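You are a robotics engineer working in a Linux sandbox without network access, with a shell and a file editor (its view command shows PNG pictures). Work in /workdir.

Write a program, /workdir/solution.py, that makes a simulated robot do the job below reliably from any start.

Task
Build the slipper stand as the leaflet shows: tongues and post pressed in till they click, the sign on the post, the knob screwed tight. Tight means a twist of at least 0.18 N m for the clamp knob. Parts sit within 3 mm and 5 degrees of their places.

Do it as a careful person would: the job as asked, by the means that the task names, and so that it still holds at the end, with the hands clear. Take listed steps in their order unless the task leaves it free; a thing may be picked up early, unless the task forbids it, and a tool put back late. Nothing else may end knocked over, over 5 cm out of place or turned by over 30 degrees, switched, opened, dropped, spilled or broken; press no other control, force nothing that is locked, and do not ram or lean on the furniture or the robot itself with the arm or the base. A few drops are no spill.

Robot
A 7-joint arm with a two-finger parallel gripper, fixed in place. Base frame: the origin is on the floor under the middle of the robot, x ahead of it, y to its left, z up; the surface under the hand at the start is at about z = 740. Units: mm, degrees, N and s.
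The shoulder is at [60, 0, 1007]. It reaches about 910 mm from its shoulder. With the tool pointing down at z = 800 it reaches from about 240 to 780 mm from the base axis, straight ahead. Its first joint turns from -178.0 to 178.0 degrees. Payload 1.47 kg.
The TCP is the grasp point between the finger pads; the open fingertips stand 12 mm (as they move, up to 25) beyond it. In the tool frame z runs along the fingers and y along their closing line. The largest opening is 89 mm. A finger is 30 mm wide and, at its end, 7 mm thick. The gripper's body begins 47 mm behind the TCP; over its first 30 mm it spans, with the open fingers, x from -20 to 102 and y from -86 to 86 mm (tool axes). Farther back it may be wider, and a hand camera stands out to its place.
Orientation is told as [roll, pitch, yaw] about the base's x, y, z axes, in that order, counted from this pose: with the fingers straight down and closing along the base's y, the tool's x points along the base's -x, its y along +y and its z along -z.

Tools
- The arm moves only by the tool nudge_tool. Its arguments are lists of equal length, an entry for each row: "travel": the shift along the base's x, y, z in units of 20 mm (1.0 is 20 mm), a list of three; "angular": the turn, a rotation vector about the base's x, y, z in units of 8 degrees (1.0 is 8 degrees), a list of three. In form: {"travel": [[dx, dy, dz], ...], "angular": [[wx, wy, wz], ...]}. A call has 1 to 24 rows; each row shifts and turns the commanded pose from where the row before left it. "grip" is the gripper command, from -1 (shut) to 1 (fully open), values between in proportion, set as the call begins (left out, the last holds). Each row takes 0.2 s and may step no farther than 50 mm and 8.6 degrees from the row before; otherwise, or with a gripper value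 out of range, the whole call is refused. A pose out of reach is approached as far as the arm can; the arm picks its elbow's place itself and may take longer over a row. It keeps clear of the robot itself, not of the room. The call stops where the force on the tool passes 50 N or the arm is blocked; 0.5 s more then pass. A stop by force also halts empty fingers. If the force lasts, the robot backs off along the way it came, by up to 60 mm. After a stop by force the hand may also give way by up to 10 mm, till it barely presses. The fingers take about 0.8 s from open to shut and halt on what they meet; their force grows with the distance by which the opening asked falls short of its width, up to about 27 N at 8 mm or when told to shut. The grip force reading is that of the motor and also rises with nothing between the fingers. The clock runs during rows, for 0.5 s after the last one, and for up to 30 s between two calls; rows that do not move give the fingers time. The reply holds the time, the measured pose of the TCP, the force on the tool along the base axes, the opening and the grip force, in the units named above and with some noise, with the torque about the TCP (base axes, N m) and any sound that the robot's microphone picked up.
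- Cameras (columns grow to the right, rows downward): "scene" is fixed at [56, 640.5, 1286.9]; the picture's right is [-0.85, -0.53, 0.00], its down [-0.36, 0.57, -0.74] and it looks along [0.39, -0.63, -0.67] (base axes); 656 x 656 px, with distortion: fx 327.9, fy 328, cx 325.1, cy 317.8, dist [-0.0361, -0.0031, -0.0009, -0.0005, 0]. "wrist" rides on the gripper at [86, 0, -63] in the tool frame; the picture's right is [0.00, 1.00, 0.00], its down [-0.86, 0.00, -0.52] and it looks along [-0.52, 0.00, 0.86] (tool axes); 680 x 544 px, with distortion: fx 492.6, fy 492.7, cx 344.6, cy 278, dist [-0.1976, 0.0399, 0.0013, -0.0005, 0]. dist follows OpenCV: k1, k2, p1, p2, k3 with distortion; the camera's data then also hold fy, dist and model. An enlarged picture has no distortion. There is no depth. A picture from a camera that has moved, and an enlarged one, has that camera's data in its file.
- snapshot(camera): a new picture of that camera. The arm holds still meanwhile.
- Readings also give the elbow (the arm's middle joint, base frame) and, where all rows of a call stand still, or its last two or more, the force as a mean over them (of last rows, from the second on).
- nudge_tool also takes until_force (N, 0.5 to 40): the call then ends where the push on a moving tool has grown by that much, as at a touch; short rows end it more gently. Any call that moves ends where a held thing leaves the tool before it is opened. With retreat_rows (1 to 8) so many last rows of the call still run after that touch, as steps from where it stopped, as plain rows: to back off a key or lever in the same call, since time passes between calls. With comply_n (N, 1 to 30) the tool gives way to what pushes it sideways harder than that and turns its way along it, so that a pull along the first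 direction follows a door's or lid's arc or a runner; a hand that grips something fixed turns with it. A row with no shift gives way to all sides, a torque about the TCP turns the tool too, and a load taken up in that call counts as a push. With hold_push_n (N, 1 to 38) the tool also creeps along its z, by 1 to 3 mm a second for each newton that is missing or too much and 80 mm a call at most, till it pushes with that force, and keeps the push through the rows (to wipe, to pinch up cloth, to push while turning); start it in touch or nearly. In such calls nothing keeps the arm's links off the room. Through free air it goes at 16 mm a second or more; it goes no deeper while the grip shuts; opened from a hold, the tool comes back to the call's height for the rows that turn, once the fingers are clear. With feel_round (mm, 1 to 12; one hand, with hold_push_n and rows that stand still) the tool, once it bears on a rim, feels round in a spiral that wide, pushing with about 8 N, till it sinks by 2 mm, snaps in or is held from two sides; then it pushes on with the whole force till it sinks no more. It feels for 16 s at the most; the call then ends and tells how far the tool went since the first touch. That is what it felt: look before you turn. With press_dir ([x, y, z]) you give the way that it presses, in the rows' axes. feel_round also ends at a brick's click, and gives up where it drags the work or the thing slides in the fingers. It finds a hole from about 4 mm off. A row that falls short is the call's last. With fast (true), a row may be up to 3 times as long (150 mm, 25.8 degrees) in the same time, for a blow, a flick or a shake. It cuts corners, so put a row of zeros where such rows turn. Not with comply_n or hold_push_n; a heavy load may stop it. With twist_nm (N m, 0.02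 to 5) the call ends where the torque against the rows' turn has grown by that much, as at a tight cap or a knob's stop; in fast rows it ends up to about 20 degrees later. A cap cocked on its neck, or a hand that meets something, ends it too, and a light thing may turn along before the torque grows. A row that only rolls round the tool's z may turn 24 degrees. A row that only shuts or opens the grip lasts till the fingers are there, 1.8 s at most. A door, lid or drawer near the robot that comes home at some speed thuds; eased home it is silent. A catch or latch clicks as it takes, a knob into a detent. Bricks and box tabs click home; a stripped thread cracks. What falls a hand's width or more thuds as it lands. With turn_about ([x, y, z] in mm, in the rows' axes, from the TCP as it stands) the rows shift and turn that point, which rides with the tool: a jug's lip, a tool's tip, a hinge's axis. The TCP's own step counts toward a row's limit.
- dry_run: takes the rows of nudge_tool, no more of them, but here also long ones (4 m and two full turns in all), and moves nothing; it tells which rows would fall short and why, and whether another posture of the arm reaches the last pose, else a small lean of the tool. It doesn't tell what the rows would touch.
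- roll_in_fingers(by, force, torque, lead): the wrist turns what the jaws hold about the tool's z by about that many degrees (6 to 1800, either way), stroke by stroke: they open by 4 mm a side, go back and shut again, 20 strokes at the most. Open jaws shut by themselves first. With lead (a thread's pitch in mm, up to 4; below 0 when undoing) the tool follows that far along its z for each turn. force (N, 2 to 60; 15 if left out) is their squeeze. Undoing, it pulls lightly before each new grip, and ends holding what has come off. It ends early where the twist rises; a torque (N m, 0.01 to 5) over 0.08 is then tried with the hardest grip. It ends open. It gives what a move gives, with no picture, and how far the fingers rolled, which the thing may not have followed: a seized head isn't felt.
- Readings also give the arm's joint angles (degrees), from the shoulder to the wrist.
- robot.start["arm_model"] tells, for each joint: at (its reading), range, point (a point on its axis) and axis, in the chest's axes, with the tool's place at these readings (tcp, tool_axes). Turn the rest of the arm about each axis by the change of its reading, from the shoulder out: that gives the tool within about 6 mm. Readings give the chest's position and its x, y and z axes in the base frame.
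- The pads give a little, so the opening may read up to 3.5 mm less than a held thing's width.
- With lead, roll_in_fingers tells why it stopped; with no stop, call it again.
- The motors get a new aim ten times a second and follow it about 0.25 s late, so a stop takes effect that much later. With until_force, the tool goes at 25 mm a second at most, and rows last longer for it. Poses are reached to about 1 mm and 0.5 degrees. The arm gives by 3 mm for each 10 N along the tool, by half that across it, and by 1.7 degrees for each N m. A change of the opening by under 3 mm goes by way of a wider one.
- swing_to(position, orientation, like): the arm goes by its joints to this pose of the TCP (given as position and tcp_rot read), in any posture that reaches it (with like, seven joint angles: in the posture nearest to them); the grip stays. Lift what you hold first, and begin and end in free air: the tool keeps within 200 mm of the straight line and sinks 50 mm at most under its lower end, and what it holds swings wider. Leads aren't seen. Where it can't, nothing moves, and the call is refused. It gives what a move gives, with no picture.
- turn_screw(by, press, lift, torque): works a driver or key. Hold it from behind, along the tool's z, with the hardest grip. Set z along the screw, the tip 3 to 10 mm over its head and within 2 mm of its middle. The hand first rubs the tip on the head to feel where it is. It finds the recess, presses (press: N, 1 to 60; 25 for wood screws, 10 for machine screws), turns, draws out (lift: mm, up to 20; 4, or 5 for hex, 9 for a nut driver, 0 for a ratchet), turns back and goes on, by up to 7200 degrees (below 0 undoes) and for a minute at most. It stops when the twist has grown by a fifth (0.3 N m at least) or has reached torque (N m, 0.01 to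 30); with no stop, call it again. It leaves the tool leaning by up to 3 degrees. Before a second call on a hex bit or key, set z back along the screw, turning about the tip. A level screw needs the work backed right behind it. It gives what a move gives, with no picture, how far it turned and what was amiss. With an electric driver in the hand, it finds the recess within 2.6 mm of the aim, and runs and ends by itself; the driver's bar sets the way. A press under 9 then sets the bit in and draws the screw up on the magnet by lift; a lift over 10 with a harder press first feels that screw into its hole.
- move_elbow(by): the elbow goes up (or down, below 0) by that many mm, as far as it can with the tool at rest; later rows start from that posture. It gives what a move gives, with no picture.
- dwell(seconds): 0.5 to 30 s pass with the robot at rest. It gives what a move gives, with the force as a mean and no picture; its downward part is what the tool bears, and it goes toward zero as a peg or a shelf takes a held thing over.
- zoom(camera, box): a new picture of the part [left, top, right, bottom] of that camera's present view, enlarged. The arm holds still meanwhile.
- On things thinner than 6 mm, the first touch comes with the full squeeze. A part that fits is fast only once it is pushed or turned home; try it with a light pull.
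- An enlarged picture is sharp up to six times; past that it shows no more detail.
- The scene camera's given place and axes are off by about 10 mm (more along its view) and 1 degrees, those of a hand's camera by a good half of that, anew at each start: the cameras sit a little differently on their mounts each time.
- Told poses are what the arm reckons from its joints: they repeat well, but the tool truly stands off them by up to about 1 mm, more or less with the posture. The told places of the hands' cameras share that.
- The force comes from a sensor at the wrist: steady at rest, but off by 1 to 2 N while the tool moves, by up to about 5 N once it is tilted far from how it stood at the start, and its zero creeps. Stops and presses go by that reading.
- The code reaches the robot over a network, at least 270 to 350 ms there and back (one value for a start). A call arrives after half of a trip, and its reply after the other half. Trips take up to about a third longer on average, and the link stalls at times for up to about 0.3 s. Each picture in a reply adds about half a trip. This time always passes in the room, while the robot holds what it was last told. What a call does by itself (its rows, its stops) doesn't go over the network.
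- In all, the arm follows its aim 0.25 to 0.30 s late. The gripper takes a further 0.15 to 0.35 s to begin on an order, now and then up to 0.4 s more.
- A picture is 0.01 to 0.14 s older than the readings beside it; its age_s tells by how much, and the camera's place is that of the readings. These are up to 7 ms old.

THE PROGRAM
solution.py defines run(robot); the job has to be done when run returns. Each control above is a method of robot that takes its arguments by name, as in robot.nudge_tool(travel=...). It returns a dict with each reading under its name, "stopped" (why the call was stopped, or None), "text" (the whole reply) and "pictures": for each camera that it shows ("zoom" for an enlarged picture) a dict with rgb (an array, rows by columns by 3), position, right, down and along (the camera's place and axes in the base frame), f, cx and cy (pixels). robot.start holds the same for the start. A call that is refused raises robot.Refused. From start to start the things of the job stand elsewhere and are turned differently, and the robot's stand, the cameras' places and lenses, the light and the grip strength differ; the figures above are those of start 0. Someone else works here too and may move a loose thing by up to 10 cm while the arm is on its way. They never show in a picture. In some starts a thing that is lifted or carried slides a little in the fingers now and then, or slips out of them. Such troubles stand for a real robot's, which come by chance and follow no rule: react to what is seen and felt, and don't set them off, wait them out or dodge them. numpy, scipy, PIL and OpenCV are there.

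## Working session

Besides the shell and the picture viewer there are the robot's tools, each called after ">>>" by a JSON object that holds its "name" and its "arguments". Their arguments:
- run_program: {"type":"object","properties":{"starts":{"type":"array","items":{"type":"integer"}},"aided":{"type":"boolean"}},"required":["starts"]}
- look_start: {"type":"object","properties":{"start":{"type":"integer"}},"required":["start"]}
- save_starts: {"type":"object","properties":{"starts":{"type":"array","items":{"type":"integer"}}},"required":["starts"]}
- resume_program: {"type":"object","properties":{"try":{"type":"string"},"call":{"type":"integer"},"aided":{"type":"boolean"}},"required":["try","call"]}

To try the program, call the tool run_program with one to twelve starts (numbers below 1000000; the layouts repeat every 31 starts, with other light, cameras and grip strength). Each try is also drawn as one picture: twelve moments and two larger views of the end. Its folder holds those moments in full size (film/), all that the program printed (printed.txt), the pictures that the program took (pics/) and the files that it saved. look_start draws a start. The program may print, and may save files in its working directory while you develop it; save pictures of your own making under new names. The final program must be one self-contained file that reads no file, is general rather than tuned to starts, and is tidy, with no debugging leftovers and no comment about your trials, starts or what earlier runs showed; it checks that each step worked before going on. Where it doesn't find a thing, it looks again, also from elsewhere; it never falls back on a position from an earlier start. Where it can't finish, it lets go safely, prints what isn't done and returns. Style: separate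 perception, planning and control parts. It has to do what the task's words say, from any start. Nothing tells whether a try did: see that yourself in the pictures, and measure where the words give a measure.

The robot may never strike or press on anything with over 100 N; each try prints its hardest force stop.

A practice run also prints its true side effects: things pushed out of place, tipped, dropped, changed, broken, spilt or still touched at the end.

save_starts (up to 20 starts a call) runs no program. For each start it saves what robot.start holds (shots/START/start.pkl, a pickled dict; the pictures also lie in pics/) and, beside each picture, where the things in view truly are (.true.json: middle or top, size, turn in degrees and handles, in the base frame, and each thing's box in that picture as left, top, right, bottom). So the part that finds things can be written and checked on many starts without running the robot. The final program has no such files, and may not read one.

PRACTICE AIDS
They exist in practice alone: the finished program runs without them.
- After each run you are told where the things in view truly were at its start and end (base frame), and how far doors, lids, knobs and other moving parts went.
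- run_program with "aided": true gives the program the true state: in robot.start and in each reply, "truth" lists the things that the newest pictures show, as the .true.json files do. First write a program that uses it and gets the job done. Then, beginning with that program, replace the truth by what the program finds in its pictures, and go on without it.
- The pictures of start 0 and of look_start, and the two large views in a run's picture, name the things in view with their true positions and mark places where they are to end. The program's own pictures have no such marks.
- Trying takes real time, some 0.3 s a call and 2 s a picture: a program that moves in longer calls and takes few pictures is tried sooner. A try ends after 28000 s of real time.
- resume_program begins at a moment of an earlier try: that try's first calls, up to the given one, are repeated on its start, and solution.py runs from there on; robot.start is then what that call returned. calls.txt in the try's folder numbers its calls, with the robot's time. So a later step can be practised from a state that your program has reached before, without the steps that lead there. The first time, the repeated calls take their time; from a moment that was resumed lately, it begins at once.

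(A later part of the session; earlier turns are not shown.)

```bash
cd /workdir; cat src/30* src/40*
```

```text
class Part:
    """One piece of the kit: lying at a pose, held, mounted at a seat on the base, or not found."""

    def __init__(self, shape):
        self.shape, self.pose, self.seat = shape, None, None


class World:
    """What the pictures have shown: the base, the parts, and which cells of the table are free."""

    CELL, CORNER, CELLS = 2.0, np.array([100.0, -860.0]), (480, 860)
    UNSEEN, FREE, HIDDEN, TAKEN = range(4)

    def __init__(self, level):
        self.level = level
        self.base = None
        self.parts = [Part(shape) for shape in ORDER]
        self.cells = np.full(self.CELLS, self.UNSEEN, np.uint8)

    def pose_of(self, part):
        return part.pose if part.seat is None else self.base @ part.seat

    def mounted(self, shape):
        return [part for part in self.parts if part.shape is shape and part.seat is not None]

    def loose(self, shape):
        return [part for part in self.parts if part.shape is shape and part.seat is None]

    def free_seats(self, shape):
        """Where a part of this shape may go, in each of the turns that look alike."""
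        if shape in (SIGN, KNOB):
            seats = [self.mounted(POST)[0].seat @ (SIGN_ON_POST if shape is SIGN else KNOB_ON_POST)]
        else:
            seats = [seat for seat, owner in zip(SEATS, ORDER)
                     if owner is shape and all(gap(seat, part.seat)[0] > 5 for part in self.mounted(shape))]
        return [seat @ turn('z', angle) for seat in seats for angle in range(0, 360, 30 if shape is KNOB else 180)]

    def things(self, but=()):
        """Shapes and poses of the base and of all parts whose place is known."""
        known = [(BASE, self.base)] if self.base is not None and BASE not in but else []
        return known + [(part.shape, self.pose_of(part)) for part in self.parts
                        if part not in but and self.pose_of(part) is not None]

    def built_up_to(self, shape):
        """The world as it will be when this shape's turn has come."""
        later = copy.copy(self)
        later.parts = [copy.copy(part) for part in self.parts]
        for number, part in enumerate(later.parts[:ORDER.index(shape)]):
            part.pose, part.seat = None, SEATS[number]
        return later

    def index(self, points):
        cell = ((points[..., :2] - self.CORNER) / self.CELL + 0.5).astype(int)
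        return np.clip(cell[..., 0], 0, self.CELLS[0] - 1), np.clip(cell[..., 1], 0, self.CELLS[1] - 1)

    def map_table(self, views, in_hand=()):
        """A cell is free if any view shows the table there, and taken if they show a strange thing."""
        grid = np.dstack([*(np.indices(self.CELLS) * self.CELL + self.CORNER[:, None, None]),
                          np.full(self.CELLS, self.level)])
        free, strange, hidden = np.zeros((3, *self.CELLS), bool)
        for view in views:
            pixels, depth = view.project(grid)
            sorts = np.where(view.labels == TABLE, self.FREE, self.TAKEN).astype(np.uint8)
            sorts[view.cover(self.things(), 9) & (view.labels != TABLE)] = self.HIDDEN
            sorts[~view.usable | view.cover(in_hand, 25)] = self.UNSEEN
            steep = np.linalg.norm(grid[..., :2] - view.eye[:2], axis=2) < 1.3 * (view.eye[2] - self.level)
            seen = sample(sorts, pixels, cv2.INTER_NEAREST) * (steep & (depth > 20))
            free |= seen == self.FREE
            strange |= seen == self.TAKEN
            hidden |= seen == self.HIDDEN
        strange_wide = cv2.morphologyEx((strange & ~free).astype(np.uint8), cv2.MORPH_OPEN, disc(2)) > 0
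        self.cells[(hidden | strange) & (self.cells == self.UNSEEN)] = self.HIDDEN
        self.cells[strange_wide] = self.TAKEN
        self.cells[free] = self.FREE

    def stamp(self, heights, things):
        for shape, pose in things:
            for solid in shape.solids:
                corners = transform(pose, solid.corners)
                cells = (corners[:, 1::-1] - self.CORNER[::-1]) / self.CELL
                patch = np.zeros(self.CELLS, np.uint8)
                cv2.fillConvexPoly(patch, cv2.convexHull((cells * 8).astype(np.int32)), 1, shift=3)
                heights[patch > 0] = np.maximum(heights[patch > 0], corners[:, 2].max())
        return heights

    def heights(self, but=()):
        """The top of whatever stands on each cell.

        Small strange things count as low. Large ones and unseen ground count as rising steeply away
        from the robot, as a leaning leaflet does.
        """
        blocked = np.isin(self.cells, (self.UNSEEN, self.TAKEN))
        _, numbers, stats, _ = cv2.connectedComponentsWithStats(blocked.astype(np.uint8), connectivity=4)
        large = blocked & (stats[:, cv2.CC_STAT_AREA] * self.CELL ** 2 > 12000)[numbers]
        rows = np.arange(self.CELLS[0])[:, None]
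        last_open = np.maximum.accumulate(np.where(blocked, -1, rows), axis=0)
        rise = np.where(last_open < 0, 0, 1.6 * self.CELL * (rows - last_open)) * large
        rise[:, blocked.all(0)] = 450
        heights = (self.level + blocked * 30 + np.minimum(rise, 450)).astype(np.float32)
        return self.stamp(heights, self.things(but))

    def room(self, but=()):
        """For each cell, the distance to the nearest one that isn't bare table."""
        bare = self.stamp(np.zeros(self.CELLS, np.float32), self.things(but)) == 0
        bare &= np.isin(self.cells, (self.FREE, self.HIDDEN))
        return cv2.distanceTransform(bare.astype(np.uint8), cv2.DIST_L2, 5) * self.CELL
# ======================================================================================
# Planning
# ======================================================================================

TOOL_DOWN = make_pose(np.diag([-1.0, 1.0, -1.0]))
SLANTS = (48.0, 60.0)
APPROACH = {LONG: 51.0, SHORT: 51.0, POST: 51.0, SIGN: 62.0, KNOB: 38.0}
GRIP_STATION = {LONG: 122.0, SHORT: 94.0, POST: 120.0}


class Kinematics:
    """The arm's chain, solved for many poses at once. Joint angles are in radians."""

    LOW = np.radians([-130, -55, -75, 31, -155, -70, -162])
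    HIGH = np.radians([130, 80, 75, 163, 155, 150, 162])
    EASY = np.radians([130, 80, 0, 163, 110, 150, 135])
    EASING = np.array([0, 0, 0.2, 0, 0.5, 0, 0.5])

    def __init__(self, start):
        model = start['arm_model']
        chest = make_pose(np.array(start['chest axes'], float).T, start['chest position'])
        self.zero = np.radians(model['at'])
        self.points = transform(chest, model['point'])
        self.axes = unit(np.array(model['axis']) @ chest[:3, :3].T)
        self.tool = chest @ make_pose(Rotation.from_matrix(np.array(model['tool_axes']).T).as_matrix(), model['tcp'])
        self.cross = np.array([np.cross(np.eye(3), axis) for axis in self.axes])

    def forward(self, joints):
        """Tool poses, and a point and the axis of each joint."""
        angles = np.atleast_2d(joints) - self.zero
        sin, versin = np.sin(angles)[..., None, None], 1 - np.cos(angles)[..., None, None]
        turned, moved = np.tile(np.eye(3), (len(angles), 1, 1)), np.zeros((len(angles), 3))
        points, axes = np.empty((2, len(angles), 7, 3))
        for j, cross in enumerate(self.cross):
            points[:, j], axes[:, j] = turned @ self.points[j] + moved, turned @ self.axes[j]
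            turned = turned @ (np.eye(3) + sin[:, j] * cross + versin[:, j] * (cross @ cross))
            moved = points[:, j] - turned @ self.points[j]
        poses = np.tile(np.eye(4), (len(angles), 1, 1))
        poses[:, :3, :3], poses[:, :3, 3] = turned @ self.tool[:3, :3], turned @ self.tool[:3, 3] + moved
        return poses, points, axes

    def converge(self, poses, joints, rounds=30):
        """Joints near the given ones that reach the poses, as easily as they can, and which of them do."""
        joints = np.array(joints, float)
        for round_ in range(rounds):
            if round_ < rounds - 8:
                joints -= self.EASING * (joints - np.clip(joints, -self.EASY, self.EASY))
            now, points, axes = self.forward(joints)
            spin = Rotation.from_matrix(poses[:, :3, :3] @ now[:, :3, :3].transpose(0, 2, 1)).as_rotvec()
            error = np.hstack([(poses[:, :3, 3] - now[:, :3, 3]) / 300, spin])
            columns = np.concatenate([np.cross(axes, now[:, None, :3, 3] - points) / 300, axes], axis=2)
            for _ in range(2):
                normal = columns.transpose(0, 2, 1) @ columns + 1e-3 * np.eye(6)
                step = (columns @ np.linalg.solve(normal, error[..., None]))[..., 0]
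                columns[((joints <= self.LOW) & (step < 0)) | ((joints >= self.HIGH) & (step > 0))] = 0
            step *= np.minimum(1, 0.6 / (np.abs(step).max(1, keepdims=True) + 1e-9))
            joints = np.clip(joints + step, self.LOW, self.HIGH)
        return joints, np.linalg.norm(error, axis=1) < 2e-3

    def solutions(self, poses, near=None):
        """Several postures for each pose and their costs; the cost is infinite for a miss."""
        azimuth = np.arctan2(poses[:, 1, 3], poses[:, 0, 3] - self.points[0, 0])
        seeds = np.radians([[0, 20, 0, 100, roll, pitch, spin] for spin in (-110, 0, 110)
                            for roll, pitch in ((-60, 60), (60, 60), (0, -20))]
                           + [[-25 * side, 20, 30 * side, 110, roll * side, 30, spin * side]
                              for side in (-1, 1) for roll, spin in ((-50, -130), (-50, 130))])
        seeds = seeds + azimuth[:, None, None] * np.eye(7)[0]
        joints, reached = self.converge(np.repeat(poses, seeds.shape[1], axis=0), seeds.reshape(-1, 7))
        cost = np.where(reached, self.strain(joints) + (0 if near is None else self.effort(joints, near)), np.inf)
        return joints.reshape(seeds.shape), cost.reshape(seeds.shape[:2])

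    def solve(self, pose, near):
        """The best posture for a pose, or None."""
        (joints,), (cost,) = self.solutions(pose[None], near)
        return joints[cost.argmin()] if np.isfinite(cost.min()) else None

    def adapt(self, pose, joints):
        """The posture for a pose that is akin to the given one, or None."""
        (adapted,), (reached,) = self.converge(pose[None], [joints], 40)
        return adapted if reached else None

    @staticmethod
    def strain(joints):
        """How awkward postures are: near a limit, stretched, folded or with the elbow out."""
        _, lift, elbow, bend, roll, pitch, spin = np.degrees(joints).T
        over = np.array([(np.abs(spin) - 120) / 25, (np.abs(roll) - 60) / 45, (60 - bend) / 20, (bend - 140) / 15,
                         (25 - pitch) / 45, (pitch - 120) / 20, (-25 - lift) / 20, np.abs(elbow) / 30])
        return (np.maximum(over, 0) ** 2).sum(0)

    @staticmethod
    def effort(joints, others):
        return 0.15 * (np.abs(joints - others) * (2.5, 1.5, 1, 1, 1, 1, 1)).sum(-1)


def box_skin(corners, spacing):
    """Points along the edges of a box."""
    low, high = corners.min(0), corners.max(0)
    ticks = [np.linspace(a, b, int(np.ceil((b - a) / spacing)) + 1) for a, b in zip(low, high)]
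    grid = np.array(list(itertools.product(*ticks)))
    return grid[(np.isclose(grid, low) | np.isclose(grid, high)).sum(1) >= 2]


PALM_SKIN = np.vstack([box_skin(corners, 11) for corners in palm_boxes()])


def hand_skin(opening):
    return np.vstack([PALM_SKIN] + [box_skin(corners, 6) for corners in finger_boxes(opening)])


class Obstacles:
    """The height map grown by a margin, for checking the hand and the arm against it."""

    BALL = np.vstack([[0, 0, -1], *[[r * np.cos(a), r * np.sin(a), -np.sqrt(1 - r * r)]
                                    for r in (0.7, 1.0) for a in np.arange(8) * np.pi / 4]])

    def __init__(self, world, heights, sideways, above):
        self.world = world
        self.near = cv2.dilate(heights, disc(sideways / world.CELL)) + above
        self.far = cv2.dilate(heights, disc(8)) + 10

    def hand_clear(self, poses, skin):
        points = skin @ poses[:, :3, :3].transpose(0, 2, 1) + poses[:, None, :3, 3]
        off_robot = (np.hypot(points[..., 0] - 60, points[..., 1]) > 150) | (points[..., 2] > 1450)
        return ((points[..., 2] > self.near[self.world.index(points)]) & off_robot).all(1)

    def arm_clear(self, poses, points):
        flange = poses[:, :3, 3] - poses[:, :3, 2] * 170
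        wrist = poses[:, :3, 3] - poses[:, :3, 2] * 250
        forearm = [points[:, 4] + (points[:, 3] - points[:, 4]) * k for k in (0, 0.2, 0.4, 0.6, 0.8)]
        balls = [(flange, 48), ((flange + wrist) / 2, 48), (wrist, 55)] + [(centre, 75) for centre in forearm]
        skin = np.concatenate([centre[:, None] + radius * self.BALL for centre, radius in balls], axis=1)
        return (skin[..., 2] > self.far[self.world.index(skin)]).all(1)


class Grip:
    """Where the tool sits on a part, and how wide the part is there."""

    def __init__(self, pose, width, cost=0.0, lean=np.eye(4)):
        self.pose, self.width, self.cost, self.lean = pose, width, cost, lean
        self.opening, self.joints = width + 20, None

    def on(self, part_pose):
        return part_pose @ self.lean @ self.pose


def make_grip(shape, down, across, tilt, station, depth, cost=0.0, lean=0.0):
    """A grip from above, in the part's axes.

    The fingers close along across and are tilted about it; their lowest edge is at station along the
    part and at depth under its top. With a lean, the hand rolls about the part's length.
    """
    along = np.cross(across, down)
    z = down * np.cos(np.radians(tilt)) + along * np.sin(np.radians(tilt))
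    x = np.cross(across, z)
    width = 30.0 if shape is KNOB else np.ptp(shape.corners @ across)
    lowest = fingertip(width) * z - 15 * x * np.sign(tilt)
    top = (shape.corners @ down).min()
    contact = across * (shape.middle @ across) + along * station + down * (top + depth)
    roll = twist(np.r_[0, 0, 0, along * np.radians(lean)], shape.middle)
    return Grip(make_pose(np.column_stack([x, across, z]), contact - lowest), width, cost, roll)


X, Y, Z = np.eye(3)


def mounting_grips(shape):
    """The grips in which a part can be mounted.

    Tongues and post are held aslant, so that the hand is aslant too once they stand upright and the
    camera looks at their tenon. Sign and knob are held straight from above.
    """
    if shape is SIGN:
        return [make_grip(SIGN, -Z, across, 0, 0, 22) for across in (Y, -Y)]
    if shape is KNOB:
        return [make_grip(KNOB, -Z, turn('z', angle)[:3, 0], 0, 0, 18) for angle in range(0, 360, 30)]
    return [make_grip(shape, Y, -X, slant, -GRIP_STATION[shape], min(shape.size[1] - 1.0, 16.0), (slant - SLANTS[0]) / 10)
            for slant in SLANTS]


def nearest_axis(direction):
    best = np.abs(direction).argmax()
    return np.eye(3)[best] * np.sign(direction[best])


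def carrying_grips(shape, pose):
    """Grips for moving a part from where it lies to a better place."""
    down = nearest_axis(-pose[2, :3])
    if shape is KNOB:
        sides = [turn('z', angle)[:3, 0] for angle in range(0, 360, 30)]
    else:
        sides = [side * axis for axis in (X, Y, Z) for side in (1, -1) if np.ptp(shape.corners @ axis) < 60]
    height = np.ptp(shape.corners @ down)
    grips = []
    for across in sides:
        if abs(across @ down) > 0.01:
            continue
        along = np.cross(across, down)
        if shape in GRIP_STATION:
            offsets = (0, -25, 25, -50, 50) if shape is POST else (0, 10)
            stations = [(along[2] * (GRIP_STATION[shape] + offset), abs(offset) / 50) for offset in offsets]
        else:
            stations = [(along @ shape.middle + offset, abs(offset) / 25) for offset in ((0, -25, 25) if shape is SIGN else (0,))]
        leans = (0, -8, 8, -15, 15) if shape is POST else (0,)
        for tilt, (station, penalty), lean in itertools.product((0, -15, 15, -30, 30, -45, 45), stations, leans):
            depth = min(height - 1.0, 22.0 if shape is not KNOB else 20.0) - 0.3 * abs(lean)
            grips.append(make_grip(shape, down, across, tilt, station, depth, penalty + (tilt / 40) ** 2 + abs(lean) / 6, lean))
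    return grips


# A part is taken with a grip; to be regripped it is laid at spot, with the arm at joints.
Move = collections.namedtuple('Move', 'part grip spot joints cost')


class Planner:
    """Chooses postures, grips, spots and paths that keep clear of all that is known."""

    def __init__(self, kinematics, world):
        self.kinematics, self.world = kinematics, world

    def obstacles(self, but=(), sideways=2.0, above=0.2):
        return Obstacles(self.world, self.world.heights(but), sideways, above)

    def postures(self, poses, obstacles, skin, near=None, lift=0.0):
        """Joints and cost for each tool pose; infinite where it, or the pose lift above it, is barred."""
        poses = np.array(poses)
        joints, cost = np.zeros((len(poses), 7)), np.full(len(poses), np.inf)
        clear = np.flatnonzero(obstacles.hand_clear(poses, skin))
        if len(clear):
            options, costs = self.kinematics.solutions(poses[clear], near)
            row, column = np.nonzero(np.isfinite(costs))
            if len(row):
                fine = obstacles.arm_clear(poses[clear[row]], self.kinematics.forward(options[row, column])[1])
                if lift:
                    fine &= self.kinematics.converge(shift(z=lift) @ poses[clear[row]], options[row, column], 12)[1]
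                costs[row[~fine], column[~fine]] = np.inf
            joints[clear], cost[clear] = options[np.arange(len(clear)), costs.argmin(1)], costs.min(1)
        return joints, cost

    def best_seat(self, shape, in_hand, opening, near=None):
        """The free seat that suits the arm best for a part held like this: seat, joints and cost."""
        seats = self.world.free_seats(shape)
        poses = [self.world.base @ seat @ inverse(in_hand) for seat in seats]
        skin = np.vstack([hand_skin(opening), hand_skin(opening + 18)])
        joints, costs = self.postures(poses, self.obstacles(), skin, near, lift=APPROACH[shape])
        return seats[costs.argmin()], joints[costs.argmin()], costs.min()

    def final_grips(self, shape):
        """The mounting grips with which a seat can be reached."""
        grips = mounting_grips(shape)
        if shape in GRIP_STATION:
            for grip in grips:
                grip.cost += self.best_seat(shape, inverse(grip.pose), grip.width)[2]
        return [grip for grip in grips if np.isfinite(grip.cost)]

    def rank_grips(self, part, pose, grips, near=None):
        """The grips that can be taken at this pose, best first, each with its cost."""
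        obstacles = self.obstacles(but=[part])
        ranked = []
        for width in {grip.width for grip in grips}:
            left = [grip for grip in grips if grip.width == width]
            for play, penalty in ((26, 0.0), (16, 0.4), (9, 1.2)):
                skin = np.vstack([hand_skin(width), hand_skin(width + play)])
                joints, costs = self.postures([grip.on(pose) for grip in left], obstacles, skin, near, lift=45)
                for grip, posture, cost in zip(left, joints, costs):
                    if np.isfinite(cost):
                        grip.opening, grip.joints = width + play, posture
                        ranked.append((cost + grip.cost + penalty, grip))
                left = [grip for grip, cost in zip(left, costs) if not np.isfinite(cost)]
                if not left:
                    break
        return sorted(ranked, key=lambda entry: entry[0])

    def spots(self, part, rest, origin, berth=55):
        """Poses on bare table, with costs: roomy ones near origin and the base are the cheapest."""
        room = self.world.room(but=[part])
        lying = resting(part.shape, rest, self.world.level)
        places = np.array([turn('z', azimuth) @ shift(radius) for radius in range(370, 700, 30) for azimuth in range(-56, 57, 4)])
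        detour = sum(np.linalg.norm(places[:, :2, 3] - end[:2], axis=1) for end in (origin, self.world.base[:3, 3])) / 250
        spots = []
        for heading in range(0, 360, 20):
            poses = places @ turn('z', heading) @ lying
            outline = part.shape.skin @ poses[:, :3, :3].transpose(0, 2, 1) + poses[:, None, :3, 3]
            margin = room[self.world.index(outline)].min(1)
            cost = detour + np.maximum(0, berth - margin) / 25 + 2 * (np.abs(places[:, 0, 3] - 520) / 200) ** 2
            best = [i for i in np.argsort(cost) if margin[i] > 18][:22:2]
            spots += [(poses[i], cost[i]) for i in best]
        return np.array([pose for pose, _ in spots]), np.array([cost for _, cost in spots])

    def taking(self, part, near):
        """The next move towards mounting a part, or None."""
        finals = self.final_grips(part.shape)
        direct = self.rank_grips(part, part.pose, finals, near) if in_usual_rest(part.shape, part.pose) else []
        moves = [Move(part, grip, None, None, cost) for cost, grip in direct[:1]]
        if not moves or moves[0].cost > min(grip.cost for grip in finals) + 4:
            moves.append(self.relay(part, near, finals, self.obstacles(but=[part], sideways=8.0)))
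        return min(filter(None, moves), key=lambda move: move.cost, default=None)

    def relay(self, part, near, finals, obstacles_then, berth=55):
        """A move to a spot at which one of the final grips can then be taken, or None."""
        shape = part.shape
        picks = self.rank_grips(part, part.pose, carrying_grips(shape, part.pose), near)[:12]
        poses, costs = self.spots(part, shape.rests[0], transform(part.pose, shape.middle), berth)
        if not picks or not finals or not len(poses):
            return None
        skin = np.vstack([hand_skin(finals[0].width), hand_skin(finals[0].width + 26)])
        costs += np.min([grip.cost + self.postures(poses @ grip.pose, obstacles_then, skin, lift=60)[1]
                         for grip in finals[:2]], axis=0)
        order = [i for i in np.argsort(costs)[:30] if np.isfinite(costs[i])]
        obstacles, best = self.obstacles(but=[part], sideways=8.0), None
        for cost, grip in picks if order else ():
            if best is None or cost + costs[order[0]] < best.cost:
                skin = np.vstack([hand_skin(grip.width), hand_skin(grip.width + 16)])
                joints, placing = self.postures(poses[order] @ grip.pose, obstacles, skin, grip.joints, lift=45)
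                total = cost + costs[order] + placing
                if total.min() < (best.cost if best else np.inf):
                    best = Move(part, grip, poses[order[total.argmin()]], joints[total.argmin()], total.min())
        return best

    def drop_off(self, part, in_hand, opening, near):
        """A spot where the part can be laid down as it is held now, or None."""
        obstacles = self.obstacles(but=[part], sideways=8.0, above=-4.0)
        skin = np.vstack([hand_skin(opening), hand_skin(opening + 16)])
        for rest in part.shape.rests:
            poses, costs = self.spots(part, rest, self.kinematics.forward(near)[0][0, :3, 3])
            if len(poses):
                joints, placing = self.postures(poses @ inverse(in_hand), obstacles, skin, near, lift=45)
                best = (costs + placing).argmin()
                if np.isfinite(placing[best]):
                    return poses[best], joints[best]
        return None

    def outlook(self, target, distance, near, skin, yaws=range(0, 360, 30), slants=(0, 12, 24)):
        """A tool pose from which the camera looks down at target; slant tips the tool towards upright."""
        options = list(itertools.product(yaws, slants))
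        poses = [shift(*target) @ turn('z', yaw) @ turn('y', 31 - slant) @ TOOL_DOWN @ make_pose(CAMERA_IN_TOOL[:3, :3])
                 @ shift(y=15, z=-distance) @ inverse(CAMERA_IN_TOOL) for yaw, slant in options]
        _, cost = self.postures(poses, self.obstacles(sideways=20, above=20), skin, near)
        cost += np.abs([slant for _, slant in options]) / 25
        return poses[cost.argmin()] if np.isfinite(cost.min()) else None

    def _exits(self, pose, joints):
        """Ways up and in from a pose, each as a list of postures that begins with its own."""
        inward = -unit(np.r_[pose[:2, 3], 0])
        offsets = [(up, back) for up in (30, 70, 120, 180, 250, 320) for back in (0, 60, 140)]
        poses = np.array([shift(*(up * UP + back * inward)) @ pose for up, back in offsets])
        solved, reached = self.kinematics.converge(poses, np.tile(joints, (len(poses), 1)))
        above = {up: posture for (up, back), posture, ok in zip(offsets, solved, reached) if ok and back == 0}
        exits = [[joints]]
        for (up, back), posture, ok in zip(offsets, solved, reached):
            if ok:
                exits.append([joints] + [above[h] for h in sorted(above) if h < up][:None if back == 0 else 2] + [posture])
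        return exits

    def _sweep(self, postures):
        steps = [np.linspace(a, b, int(np.abs(b - a).max() / 0.02) + 2)[1:] for a, b in zip(postures, postures[1:])]
        return self.kinematics.forward(np.vstack([postures[0], *steps]))

    def path(self, pose, joints, goal, skin, like=None):
        """A way from the present pose to goal that is clear of everything, or None.

        It has three stretches: tool poses that lead up, postures that lead across, and tool poses that lead down.
        """
        heights = self.world.heights()
        tight = Obstacles(self.world, heights, 0.0, -2.0)
        goal_joints = None if like is None else self.kinematics.adapt(goal, like)
        if goal_joints is None:
            (goal_joints,), (cost,) = self.postures([goal], tight, skin, joints)
            if not np.isfinite(cost):
                return None
        starts, ends = self._exits(pose, joints), self._exits(goal, goal_joints)
        routes = [(start, end[::-1]) for start in starts for end in ends]
        routes.sort(key=lambda r: sum(self.kinematics.effort(a, b) for a, b in itertools.pairwise(r[0] + r[1])))

        def clear(postures, obstacles):
            poses, points, _ = self._sweep(postures)
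            return obstacles.hand_clear(poses, skin).all() and obstacles.arm_clear(poses, points).all()

        open_ends = {id(way[-1]): len(way) == 1 or clear(way, tight) for way in starts + ends}
        for margin in (22.0, 8.0):
            wide = Obstacles(self.world, heights, margin, margin)
            roomy = {id(way[-1]): clear(way[-1:], wide) for way in starts + ends}
            for start, end in routes:
                if all(open_ends[id(q)] and roomy[id(q)] for q in (start[-1], end[0])) and clear([start[-1], end[0]], wide):
                    return self._sweep(start)[0][1:], (start[-1], end[0]), [*self._sweep(end)[0][1:-1], goal]
        return None
```

```bash
cd /workdir; cat src/50*; sed -n 1,250p src/60*
```

```text
# ======================================================================================
# Control
# ======================================================================================

class Setback(Exception):
    """A step went wrong in a way that another try may mend."""


class Arm:
    """The robot's controls in terms of poses, with its latest readings."""

    STILL = np.zeros((2, 6))

    def __init__(self, robot):
        self.robot, self.reading = robot, robot.start

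    @property
    def pose(self):
        turned = Rotation.from_euler('xyz', self.reading['tcp_rot'], degrees=True).as_matrix()
        return make_pose(turned @ TOOL_DOWN[:3, :3], self.reading['position'])

    @property
    def joints(self):
        return np.radians(self.reading['joint angles'])

    @property
    def opening(self):
        return float(np.clip(self.reading['gripper_width'], 0, FULL_OPENING))

    @property
    def force(self):
        return np.array(self.reading.get('mean force', self.reading['force']), float)

    def heard(self, *sounds):
        noises = [line for line in self.reading['text'].splitlines() if line.startswith('heard')]
        return any(sound in line for line in noises for sound in sounds)

    def picture(self):
        return self.robot.snapshot(camera='wrist')['pictures']['wrist']

    @staticmethod
    def _arguments(rows):
        return {'travel': (rows[:, :3] / 20).tolist(), 'angular': (rows[:, 3:] / 8).tolist()}

    def send(self, rows, **options):
        """Runs rows of shifts and turns; tells whether they all ran."""
        for first in range(0, len(rows), 24):
            self.reading = self.robot.nudge_tool(**self._arguments(rows[first:first + 24]), **options)
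            if self.reading['stopped'] or 'out of reach' in self.reading['text']:
                return False
        return True

    @staticmethod
    def rows_along(poses, pace=1.0):
        """Rows that follow the poses, starting and ending gently."""
        poses = np.array(poses)
        turns = Rotation.from_matrix(poses[:, :3, :3])
        lengths = np.maximum(np.linalg.norm(np.diff(poses[:, :3, 3], axis=0), axis=1) / 42,
                             np.degrees((turns[1:] * turns[:-1].inv()).magnitude()) / 7.8)
        marks = np.r_[0, np.cumsum(lengths + 1e-6)] / pace
        speeds = np.ones(int(marks[-1]) + 2)
        speeds[[0, -1]] = 0.5
        times = np.r_[0, np.cumsum(speeds)] / speeds.sum() * marks[-1] * (1 - 1e-9)
        places = np.column_stack([np.interp(times, marks, poses[:, k, 3]) for k in range(3)])
        turns = Slerp(marks, turns)(times)
        return np.hstack([np.diff(places, axis=0), (turns[1:] * turns[:-1].inv()).as_rotvec(degrees=True)])

    def follow(self, poses, pace=1.0, **options):
        return self.send(np.vstack([self.rows_along(poses, pace), self.STILL]), **options)

    def straight(self, goal, pace=1.0, **options):
        return self.follow([self.pose, goal], pace, **options)

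    def push(self, depth, force, aside=(0, 0), step=2.0):
        """Goes slowly down, and aside as it starts, until the force has grown; tells whether it met something."""
        count = max(1, int(np.ceil(depth / step)))
        rows = np.tile([0, 0, -depth / count, 0, 0, 0], (count, 1))
        rows[0, :2] = aside
        return not self.send(rows, until_force=force)

    def feel_round(self, radius, force):
        """Feels for a hole under the held part, and pushes the part down into it."""
        self.send(np.zeros((4, 6)), hold_push_n=force, feel_round=radius, press_dir=[0, 0, -1])

    def step(self, shift_by, count=2):
        return self.send(np.vstack([np.tile(np.r_[shift_by, 0, 0, 0] / count, (count, 1)), self.STILL]))

    def open_to(self, opening):
        self.send(self.STILL[:1], grip=float(np.clip(2 * opening / FULL_OPENING - 1, -1, 1)))

    def shut(self):
        self.open_to(0)

    def roll(self, angle, torque, pitch):
        """Screws what is between the jaws; tells whether the twist rose to that torque."""
        self.reading = self.robot.roll_in_fingers(by=angle, force=15, torque=torque, lead=pitch)
        return 'torque asked' in (self.reading['stopped'] or '')

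    def swing(self, goal, joints):
        """Goes to goal in the posture nearest to joints; tells whether it got there, or None if refused."""
        angles = Rotation.from_matrix((goal @ TOOL_DOWN)[:3, :3]).as_euler('xyz', degrees=True)
        try:
            self.reading = self.robot.swing_to(position=goal[:3, 3].tolist(), orientation=angles.tolist(),
                                               like=np.degrees(joints).tolist())
        except self.robot.Refused:
            return None
        return not self.reading['stopped']
# ======================================================================================
# The job
# ======================================================================================

class Builder:
    """Looks, plans and moves, one part after the other."""

    def __init__(self, robot):
        self.robot = robot
        self.arm, self.camera = Arm(robot), Camera()
        self.world = World(level=740.0)
        self.planner = Planner(Kinematics(robot.start), self.world)
        self.held, self.in_hand = None, None

    # ---- moving and looking

    def load(self):
        """The held part as things in the base frame."""
        return [(self.held.shape, self.arm.pose @ self.in_hand)] if self.held else []

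    def skin(self):
        carried = [transform(self.in_hand, self.held.shape.skin)] if self.held else []
        return np.vstack([hand_skin(self.arm.opening), *carried])

    def posture(self):
        """The arm's joints, as the planner's model has them for the present pose."""
        joints = self.planner.kinematics.adapt(self.arm.pose, self.arm.joints)
        return self.arm.joints if joints is None else joints

    def check_hold(self):
        if self.held and self.arm.opening < 0.6 * self.held.shape.size.min():
            name, self.held = self.held.shape.name, None
            raise Setback(f'the {name} slipped out of the fingers')

    def check_move(self, arrived):
        self.check_hold()
        if not arrived:
            raise Setback(f"the arm fell short: {self.arm.reading['stopped'] or 'out of reach'}")

    def cross(self, start, end):
        """Goes from one posture to another by the joints, in short legs so that the elbow stays up."""
        arm, kinematics = self.arm, self.planner.kinematics
        legs = int(np.degrees(np.abs(end - start).max()) / 60) + 1
        for before, after in itertools.pairwise(np.linspace(start, end, legs + 1)):
            poses = kinematics.forward(np.linspace(before, after, 12))[0]
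            arrived = arm.swing(poses[-1], after)
            self.check_move(arm.follow([arm.pose, *poses[1:]]) if arrived is None else arrived)

    def travel(self, goal, like=None):
        """Takes the tool to goal along a clear path; like is a posture to keep to there."""
        arm = self.arm
        path = self.planner.path(arm.pose, self.posture(), goal, self.skin(), like)
        if path is None:
            raise Setback('there is no clear path')
        rise, across, descent = path
        if len(rise):
            self.check_move(arm.follow([arm.pose, *rise]))
        self.cross(*across)
        if len(descent) > 1:
            self.check_move(arm.follow([arm.pose, *descent]))

    def look(self):
        picture = self.arm.picture()
        self.check_hold()
        return View(self.camera, picture, self.arm.pose, self.arm.opening)

    def look_at(self, target, distance, **choices):
        pose = self.planner.outlook(target, distance, self.posture(), self.skin(), **choices)
        if pose is None:
            return None
        self.travel(pose)
        return self.look()

    # ---- finding things

    def survey_poses(self):
        """High outlooks that cover the table within reach, beginning on the hand's side."""
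        side = 1 if self.arm.pose[1, 3] > 0 else -1
        round_trip = [(450, 34), (630, 30), (630, 0), (630, -30), (450, -34), (450, 0)]
        return [turn('z', side * azimuth) @ shift(radius, 0, self.world.level + 385) @ turn('z', 180) @ turn('y', 36) @ TOOL_DOWN
                for radius, azimuth in round_trip]

    def first_survey(self):
        """Pictures of the table before anything is known of it: the hand stays up high."""
        shots = []
        for goal in self.survey_poses():
            self.cross(self.arm.joints, self.planner.kinematics.solve(goal, self.arm.joints))
            shots.append((self.arm.picture(), self.arm.pose, self.arm.opening))
        self.camera.learn_colours([shot[0] for shot in shots])
        return [View(self.camera, *shot) for shot in shots]

    def get_bearings(self):
        """Finds the base, calibrates the camera on it, and then finds the parts."""
        world = self.world
        views = self.first_survey()
        world.map_table(views)
        pose = find_base(views, world.level)
        if pose is None:
            raise Setback('the base is not to be seen')
        world.base = fit_pose(BASE, pose, views, ON_TABLE, reach=12.0).pose
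        self.find_parts(views)
        close = []
        for yaw, slants in ((100, (0, 12, 24)), (260, (0, 12, 24)), (180, (26,)), (180, (-14,))):
            view = self.look_at(world.base[:3, 3], 270, yaws=[bearing(pose[:3, 3]) + yaw + k for k in (-20, 0, 20)], slants=slants)
            close += [view] if view else []
        fit = calibrate(self.camera, world.base, close)
        if fit.agreement < 0.7:
            self.camera.mount = np.eye(4)
            raise Setback('the views of the base do not agree')
        world.base, world.level = fit.pose, fit.pose[2, 3] - BASE.size[2]
        for view in views + close:
            view.mask_fingers()
        self.find_parts(views + close)

    def find_parts(self, views):
        """Finds the loose parts afresh and maps the rest of the table."""
        world = self.world
        loose = [part for part in world.parts if part.seat is None and part is not self.held]
        for part in loose:
            part.pose = None
        for shape in (LONG, SHORT, POST, SIGN, KNOB):
            wanted = [part for part in loose if part.shape is shape]
            for part, pose in zip(wanted, detect(views, shape, world.things(), world.level) if wanted else ()):
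                part.pose = pose
        world.cells[:] = world.UNSEEN
        world.map_table(views)

    def find_base_again(self, views):
        world = self.world
        others = world.things(but=[BASE] + [part for part in world.parts if part.seat is None])
        fit = fit_pose(BASE, world.base, views, ON_TABLE, others, reach=4.0)
        if fit.agreement < 0.6:
            pose = find_base(views, world.level)
            if pose is None:
                raise Setback('the base is not to be seen')
            world.base = fit_pose(BASE, pose, views, ON_TABLE, reach=12.0).pose

    def survey(self):
        """Looks the whole table over again."""
        views = []
        for goal in self.survey_poses():
            self.travel(goal)
            views.append(self.look().mask_load(self.load()))
        self.find_base_again(views)
        self.find_parts(views)
        return views

    def search(self, shape):
        """Looks for a missing part from closer by, one stretch of the table after the other."""
        views = self.survey()
        for radius, azimuth in itertools.product((520, 740), (0, -22, 22, -44, 44)):
            if any(part.pose is not None for part in self.world.loose(shape)):
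                return
            view = self.look_at(transform(turn('z', azimuth), (radius, 0, self.world.level)), 340)
            if view:
                views.append(view)
                self.find_parts(views)

    def sight(self, part, view):
        """The pose of a lying part if this view shows it about where it was, else None."""
        others = self.world.things(but=[part])
        fit = fit_pose(part.shape, part.pose, [view], ON_TABLE, others, reach=7.0)
        return fit.pose if borne_out(fit, part.shape, view, others) else None

    def feel_out(self, view):
        """Measures how the held part sits in the fingers; tells whether the view showed that."""
        shape, tool = self.held.shape, view.tool
        fits = []
        for reach in (4.0, 12.0):
            fits.append(fit_pose(shape, tool @ self.in_hand, [view], IN_HAND, reach=reach, axes=tool[:3, :3],
                                 about=transform(tool, (0, 0, 15))))
            if fits[-1].agreement > 0.75:
                break
        fit = max(fits, key=lambda f: f.agreement)
        if fit.agreement < 0.45:
            return False
        self.in_hand = inverse(tool) @ fit.pose
        if shape is KNOB:
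            slope, angle = Rotation.align_vectors([-Z], [self.in_hand[:3, 2]])[0], 4.0
            if np.degrees(slope.magnitude()) < angle:
                self.in_hand[:3, :3] = slope.as_matrix() @ self.in_hand[:3, :3]
        return True

    # ---- picking up and putting down

    def pick(self, part, grip):
        arm = self.arm
        if arm.opening > grip.opening + 3:
            arm.open_to(grip.opening)
        self.travel(shift(z=45) @ grip.on(part.pose), grip.joints)
        if arm.opening < grip.opening - 3:
            arm.open_to(grip.opening)
        view = self.look()
        pose = self.sight(part, view)
        if pose is None:
            raise Setback(f'the {part.shape.name} is no longer where it was')
        part.pose = pose
        self.world.map_table([view])
        goal = grip.on(pose)
        if not (arm.straight(shift(z=30) @ goal, 0.6) and arm.straight(goal, 0.12, until_force=5)):
            arm.step(40 * UP)
            raise Setback(f'the fingers met something on their way to the {part.shape.name}')
        arm.shut()
        if abs(arm.opening - grip.width) > 4:
            arm.open_to(grip.opening)
            arm.step(45 * UP)
            raise Setback(f'the fingers missed the {part.shape.name}')
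        self.held, self.in_hand, part.pose = part, inverse(grip.pose), None
        arm.straight(shift(z=30) @ arm.pose, 0.4)
        self.check_hold()

    def put_down(self, spot, joints):
        """Lowers the held part onto the table at spot and lets it go."""
        arm, part = self.arm, self.held
        self.travel(shift(z=35) @ spot @ inverse(self.in_hand), joints)
        view = self.look()
        doubt = 2.5 if self.feel_out(view) else 30.0
        self.world.map_table([view], self.load())
        arm.push(self.clearance() + doubt, 3.0, step=4.0)
        self.check_hold()
        if self.clearance() > 4 + doubt:
            raise Setback(f'something is in the way under the {part.shape.name}')
        pose = arm.pose @ self.in_hand
        arm.open_to(arm.opening + 16)
        self.held = None
        part.pose = laid_flat(part.shape, pose, self.world.level)
        arm.straight(shift(z=45) @ arm.pose, 0.6)

    def clearance(self):
        return transform(self.arm.pose, self.skin())[:, 2].min() - self.world.level

    def set_aside(self):
        """Frees the hand by laying the held part on bare table."""
        place = self.planner.drop_off(self.held, self.in_hand, self.arm.opening, self.posture())
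        if place is None:
            raise Setback(f'there is no room to put the {self.held.shape.name} down')
        self.put_down(*place)

    def make(self, move):
        self.pick(move.part, move.grip)
        if move.spot is not None:
            self.put_down(move.spot, move.joints)

    def take(self, shape):
        """Gets a part of this shape into a grip fit for mounting, by way of a free spot if need be."""
        planner, world = self.planner, self.world
        if all(part.pose is None for part in world.loose(shape)):
            self.search(shape)
        for _ in range(4):
            parts = [part for part in world.loose(shape) if part.pose is not None]
```

```bash
cd /workdir; sed -n 250,500p src/60*; cat dev/hooks.py dev/quiet.py dev/log.sh
```

```text
            parts = [part for part in world.loose(shape) if part.pose is not None]
            if not parts:
                raise Setback(f'no {shape.name} is to be seen')
            moves = [planner.taking(part, self.posture()) for part in parts]
            move = min(filter(None, moves), key=lambda move: move.cost, default=None)
            if move is None:
                raise Setback(f'there is no way to take the {shape.name}')
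            self.make(move)
            if self.held:
                return
        raise Setback(f'the {shape.name} does not come to lie well')

    def lay_out(self):
        """Moves early those parts that the growing stand would put out of reach."""
        world = self.world
        for shape in (POST, SIGN, KNOB):
            (part,) = world.loose(shape)
            later = Planner(self.planner.kinematics, world.built_up_to(shape))
            (twin,) = later.world.loose(shape)
            if part.pose is not None and later.taking(twin, self.posture()) is None:
                move = self.planner.relay(part, self.posture(), later.final_grips(shape), later.obstacles([twin], 8.0), 110)
                if move:
                    self.make(move)

    # ---- mounting

    def check_base(self, view, reach):
        """Refines the base's pose from a view past the held part."""
        others = self.world.things(but=[BASE]) + self.load()
        fit = fit_pose(BASE, self.world.base, [view], (3, 3, 0.3, 0.05, 0.05, 1.5), others, reach)
        if fit.agreement < 0.5:
            raise Setback('the base is no longer where it was')
        self.world.base = fit.pose

    def tool_for(self, seat, offset=(0, 0, 0)):
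        """The tool's pose when the held part is at seat, shifted by offset in the seat's axes."""
        return self.world.base @ seat @ shift(*offset) @ inverse(self.in_hand)

    def approach(self):
        """Brings the held part high over the best free seat, and tells which that is."""
        shape = self.held.shape
        seat, joints, cost = self.planner.best_seat(shape, self.in_hand, self.arm.opening, self.posture())
        if not np.isfinite(cost):
            raise Setback(f'the place of the {shape.name} is out of reach')
        self.travel(self.tool_for(seat, (0, 0, APPROACH[shape])), joints)
        self.take_aim(6.0)
        return seat

    def let_go(self, seat):
        part = self.held
        self.arm.open_to(self.arm.opening + 18)
        self.held, part.seat = None, seat
        self.arm.straight(self.arm.pose @ shift(z=-55), 0.6)

    def height_over(self, seat):
        return self.arm.pose[2, 3] - self.tool_for(seat)[2, 3]

    def line_up(self, seat, height):
        """Brings the held part over its seat, as nearly as the arm can place it."""
        arm = self.arm
        for _ in range(3):
            if not arm.straight(self.tool_for(seat, (0, 0, height)), 0.5, until_force=8):
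                arm.step(10 * UP)
            self.check_hold()
            distance, angle = gap(arm.pose @ self.in_hand, self.world.base @ seat @ shift(z=height))
            if distance < 2.5 and angle < 1.0:
                return

    def take_aim(self, reach):
        """One look that measures both the held part and what it is to go on."""
        view = self.look()
        if not self.feel_out(view):
            raise Setback(f'the {self.held.shape.name} is not where it should be in the fingers')
        self.check_base(view, reach)
        return view

    def hover(self, seat, height):
        """Holds the part over its seat, and corrects that till a picture bears it out."""
        for _ in range(4):
            self.line_up(seat, height)
            self.take_aim(2.5)
            distance, angle = gap(self.arm.pose @ self.in_hand, self.world.base @ seat @ shift(z=height))
            if distance < 3.0 and angle < 1.5:
                return
        raise Setback(f'the {self.held.shape.name} does not come over its place')

    def press(self, seat, force, steer=True):
        """Pushes the held part down to its seat, or till that force is met."""
        error = (self.world.base @ seat - self.arm.pose @ self.in_hand)[:3, 3]
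        self.arm.push(max(-error[2], 0) + 0.3 * force, force, error[:2] * steer)
        self.check_hold()

    def draw_out(self, seat, height):
        """Lifts the held part off its seat with a light pull; tells whether it came."""
        arm = self.arm
        came = arm.straight(shift(z=height - self.height_over(seat)) @ arm.pose, 0.1, until_force=8)
        return came or self.height_over(seat) > 4

    def plug(self):
        """Presses the held tongue or post into its socket till it clicks."""
        arm, shape = self.arm, self.held.shape
        seat, height = self.approach(), TENON + 6
        for _ in range(5):
            self.hover(seat, height)
            self.press(seat @ shift(y=0.5), 6.0)
            if not arm.heard('snap', 'click') and self.height_over(seat) > TENON - 3.5:
                arm.feel_round(3, 10)
            if not arm.heard('snap', 'click') and self.height_over(seat) < TENON - 3.5:
                self.press(seat, 13.0, steer=False)
            if arm.heard('snap', 'click') or not self.draw_out(seat, height):
                return self.let_go(seat)
        raise Setback(f'the {shape.name} does not click in')

    def check_seat(self, part, view, reach):
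        """Refines how a mounted part sits on the base."""
        world = self.world
        pose = world.pose_of(part)
        fit = fit_pose(part.shape, pose, [view], (0.7, 0.7, 0.5, 1, 1, 1.5), world.things(but=[part]) + self.load(), reach,
                       about=pose[:3, 3])
        if fit.agreement < 0.5:
            raise Setback(f'the {part.shape.name} is not where it should be')
        part.seat = inverse(world.base) @ fit.pose

    def hang_sign(self):
        """Lowers the held sign over the stud till it sits on the post's shoulder."""
        arm, (post,) = self.arm, self.world.mounted(POST)
        on_post = inverse(post.seat) @ self.approach()
        beside = min((arm.pose @ shift(-25, side) for side in (45, -45)), key=lambda pose: np.hypot(*pose[:2, 3]))
        if arm.straight(beside, 0.5):
            self.check_seat(post, self.take_aim(3.0), 5.0)
        seat = post.seat @ on_post
        for _ in range(4):
            self.hover(seat, 56)
            self.press(seat, 5.0)
            if self.height_over(seat) > 25:
                arm.feel_round(4, 8)
            if 2.5 < self.height_over(seat) < 30:
                self.press(seat, 10.0, steer=False)
            if self.height_over(seat) < 2.5:
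                return self.let_go(seat)
            self.draw_out(seat, 56)
        raise Setback('the sign does not go down on the post')

    def start_knob(self):
        """Sets the held knob on the stud and turns it into the first of the thread."""
        arm, seat = self.arm, self.approach()
        for _ in range(5):
            self.hover(seat, 24)
            self.press(seat, 4.0)
            if self.height_over(seat) > THREAD_LENGTH + 2.5:
                arm.feel_round(3, 6)
            if self.height_over(seat) < THREAD_LENGTH + 2.5:
                break
            self.draw_out(seat, 24)
        else:
            raise Setback('the knob does not go on the stud')
        axis = (arm.pose @ self.in_hand)[:3, 3]
        angles = np.radians(np.linspace(0, np.clip(150 - np.degrees(arm.joints[6]), 5, 90), 10))
        arm.follow([twist(np.r_[0, 0, 0, -angle * UP], axis) @ arm.pose for angle in angles], hold_push_n=3, twist_nm=0.1)
        knob, pose = self.held, arm.pose @ self.in_hand
        arm.open_to(arm.opening + 16)
        self.held, knob.seat = None, inverse(self.world.base) @ laid_flat(KNOB, pose, pose[2, 3])

    def tighten(self):
        """Screws the knob down till the twist has risen twice running to what counts as tight."""
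        arm, (knob,), (post,) = self.arm, self.world.mounted(KNOB), self.world.mounted(POST)
        grips = [grip.on(self.world.pose_of(knob)) for grip in mounting_grips(KNOB)]
        goal = min(grips, key=lambda pose: gap(pose, arm.pose)[1])
        if gap(goal, arm.pose)[0] > 12:
            arm.open_to(50)
            self.travel(shift(z=45) @ goal)
            self.check_seat(knob, self.look(), 5.0)
        if not arm.straight(goal, 0.12, until_force=6):
            raise Setback('the fingers met something on their way to the knob')
        home = post.seat @ KNOB_ON_POST
        for _ in range(7):
            tight = arm.roll(720, TIGHT, THREAD_PITCH)
            rolled = abs(arm.reading['fingers rolled'])
            knob.seat[2, 3] = max(home[2, 3], knob.seat[2, 3] - rolled / 360 * THREAD_PITCH)
            if tight and rolled < 20:
                return arm.straight(shift(z=55) @ arm.pose, 0.6)
        raise Setback('the knob does not come tight')

    def mount(self, shape):
        if self.held is None:
            self.take(shape)
        {SIGN: self.hang_sign, KNOB: self.start_knob}.get(shape, self.plug)()

    # ---- the whole job

    def recover(self, regrip):
        """Backs off and finds everything afresh; with regrip, a held part is put down too."""
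        self.arm.straight(shift(z=60) @ self.arm.pose, 0.3, until_force=15)
        self.check_hold()
        if self.world.base is not None and self.camera.calibrated:
            self.survey()
            if self.held and regrip:
                self.set_aside()

    def persist(self, action, *arguments):
        """Tries an action till it has worked, recovering in between; tells whether it has."""
        for attempt in range(7):
            try:
                if attempt:
                    self.recover(regrip=True)
                action(*arguments)
                return True
            except Setback as setback:
                print(f'setback: {setback}')
        return False

    def withdraw(self):
        """Puts down what is still held and takes the hand well clear."""
        if self.held:
            self.set_aside()
        self.travel(self.survey_poses()[-1])

    def build(self):
        steps = [('finding the kit', self.get_bearings), ('laying out the parts', self.lay_out)]
        steps += [(f'mounting the {shape.name}', self.mount, shape) for shape in ORDER]
        steps += [('tightening the knob', self.tighten)]
        while steps and self.persist(*steps[0][1:]):
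            steps.pop(0)
        if self.camera.calibrated:
            self.persist(self.withdraw)
        print('not done: ' + ', '.join(step[0] for step in steps) if steps else 'the stand is built')


def laid_flat(shape, pose, level):
    """The resting pose that a part let go at this pose settles into."""
    down = pose[:3, :3] @ nearest_axis(-pose[2, :3])
    middle = transform(pose, shape.middle)
    pose = twist(np.r_[0, 0, 0, Rotation.align_vectors([-UP], [down])[0].as_rotvec()], middle) @ pose
    return shift(z=level - transform(pose, shape.corners)[:, 2].min()) @ pose


def run(robot):
    Builder(robot).build()
import pickle, time as _time, functools
np.set_printoptions(suppress=True, precision=2, linewidth=200)
_B = {}
def _brief(o):
    keep = [l for l in o['text'].split('\n') if not l.startswith(('chest', 'elbow', 'joints allow', 'force' if 'mean force' in o else '$', 'grasp_force' if o['gripper_width'] > 60 else '$', '$' if _B.get('knob') else 'moment'))]
    return ' '.join(keep).replace('mean force','mf').replace('grasp_force','g').replace('position: ', '').replace('tcp_rot: ', '').replace('gripper_width', 'w').replace('joint angles', 'q').replace('; the commanded pose now lies on the row\'s line, as far along as the tool got','').replace('the force on the tool changed by as much as was asked','touch')
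class _Spy:
    def __init__(s, r): s._r = r; s.start = r.start; s.Refused = r.Refused; s.n = 0
    def __getattr__(s, name):
        def call(**kw):
            try: o = getattr(s._r, name)(**kw)
            except s.Refused as e: print('   REFUSED', name, kw if name == 'swing_to' else '', e); raise
            s.n += 1
            opts = {k: v for k, v in kw.items() if k not in ('travel', 'angular', 'camera', 'position', 'orientation', 'like')}
            if name == 'snapshot':
                b = _B.get('b'); print(f'   #{s.n} snap')
                if b: pickle.dump(dict(pic=o['pictures']['wrist'], pos=b.arm.reading['position'], rot=b.arm.reading['tcp_rot'], w=b.arm.reading['gripper_width'], mount=b.camera.mount, tint=b.camera.table_tint,
                    base=b.world.base, level=b.world.level, things=[(sh.name, p) for sh, p in b.world.things()], held=b.held and b.held.shape.name, in_hand=b.in_hand, truth=o.get('truth')), open(f'v{s.n:03d}.pkl', 'wb'))
            else:
                print(f'   #{s.n} {name[:5]}{len(kw.get("travel", ()))}', opts or '', _brief(o), 'STOPPED' if o['stopped'] else '')
            return o
        return call
_fit_pose = fit_pose
def _trace(cls, name, show=None):
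    f = getattr(cls, name)
    @functools.wraps(f)
    def g(self, *a, **k):
        t = _time.process_time(); r = f(self, *a, **k)
        print(f'  {name} {_time.process_time()-t:.1f}s', show(self, r, *a) if show else '')
        return r
    setattr(cls, name, g)
def _p(M): return None if M is None else np.r_[M[:3, 3], Rotation.from_matrix(M[:3, :3]).as_rotvec(degrees=True)].round(2)
def _parts(b, *a): return [(p.shape.name, None if p.pose is None else (transform(p.pose, p.shape.middle).round(1).tolist(), p.pose[2, :3].round().tolist())) for p in b.world.parts if p.seat is None]
_trace(Builder, 'find_parts', _parts)
_trace(Builder, 'get_bearings', lambda b, r: (_p(b.camera.mount), _p(b.world.base)))
_trace(Planner, 'taking', lambda s, r, *a: r and (_p(r.grip.pose), r.grip.opening, round(r.cost, 2), _p(r.spot)))
def fit_pose(shape, guess, views, freedom, others=(), reach=5.0, axes=np.eye(3), about=None):
    import sys
    r = _fit_pose(shape, guess, views, freedom, others, reach, axes, about); who = sys._getframe(1).f_code.co_name
    if who not in ('detect', '<listcomp>', 'calibrate'):
        print(f'  fit {who} {shape.name} d', _p(inverse(guess) @ r.pose), f'seen {r.seen:.2f} agree {r.agreement:.2f}')
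    return r
_init = Builder.__init__
def _new_init(self, robot):
    _init(self, _Spy(robot)); _B['b'] = self; self.first = robot.start
Builder.__init__ = _new_init

def save_state(b):
    pickle.dump(dict(mount=b.camera.mount, tint=b.camera.table_tint, cells=b.world.cells, base=b.world.base, level=b.world.level,
        parts=[(p.pose, p.seat) for p in b.world.parts], held=b.held and b.world.parts.index(b.held), in_hand=b.in_hand,
        start={k: v for k, v in b.first.items() if k != 'pictures'}, reading={k: v for k, v in b.arm.reading.items() if k != 'pictures'}), open(f's{b.robot.n:03d}.pkl', 'wb'))
def load_state(robot, path):
    d = pickle.load(open(path, 'rb')); now = robot.start; robot.start = d['start']
    b = Builder(robot); b.arm.reading = now if 'position' in now else d['reading']
    b.camera.mount, b.camera.table_tint, b.world.cells, b.world.base, b.world.level = d['mount'], d['tint'], d['cells'], d['base'], d['level']
    for p, (pose, seat) in zip(b.world.parts, d['parts']): p.pose, p.seat = pose, seat
    b.held = None if d['held'] is None else b.world.parts[d['held']]; b.in_hand = d['in_hand']; b.robot.n = int(path[-7:-4])
    return b
def _saving(name):
    f = getattr(Builder, name)
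    def g(self, *a, **k):
        print('==', name, getattr(a[0], 'name', '') if a else '', 'at call', self.robot.n); save_state(self)
        return f(self, *a, **k)
    setattr(Builder, name, g)
for _n in ('mount', 'plug', 'hang_sign', 'start_knob', 'tighten', 'recover'): _saving(_n)
import builtins
_log = open('log.txt', 'w')
def print(*a, **k):
    builtins.print(*a, file=_log, flush=True)
    if a and isinstance(a[0], str) and a[0].startswith(('setback', 'not done', 'the stand', 'NOTE')): builtins.print(f"[{_B['b'].robot.n}]", *a)
#!/bin/bash
# usage: log.sh run_start from to  (call numbers); compact log
d=$(ls -d /workdir/runs/$(printf %03d ${1%%_*})_start*${1#*_} 2>/dev/null | head -1)
awk -v a=$2 -v b=$3 '{ if (match($0,/^   #[0-9]+/)) n=substr($0,5,RLENGTH-4)+0; if (n>=a && n<=b) print }' $(ls $d/log.txt $d/printed.txt 2>/dev/null | head -1) | grep -v ' snap$' | sed -E "s/ +/ /g; s/'//g; s/until_force/uf/; s/stopped in row [0-9]+: touch //; s/ t: [0-9.]+//; s/nudge/n/; s/ g: [0-9.]+//; s/([0-9]\.[0-9]{2})[0-9]+/\1/g" | cut -c1-${4:-190}
```

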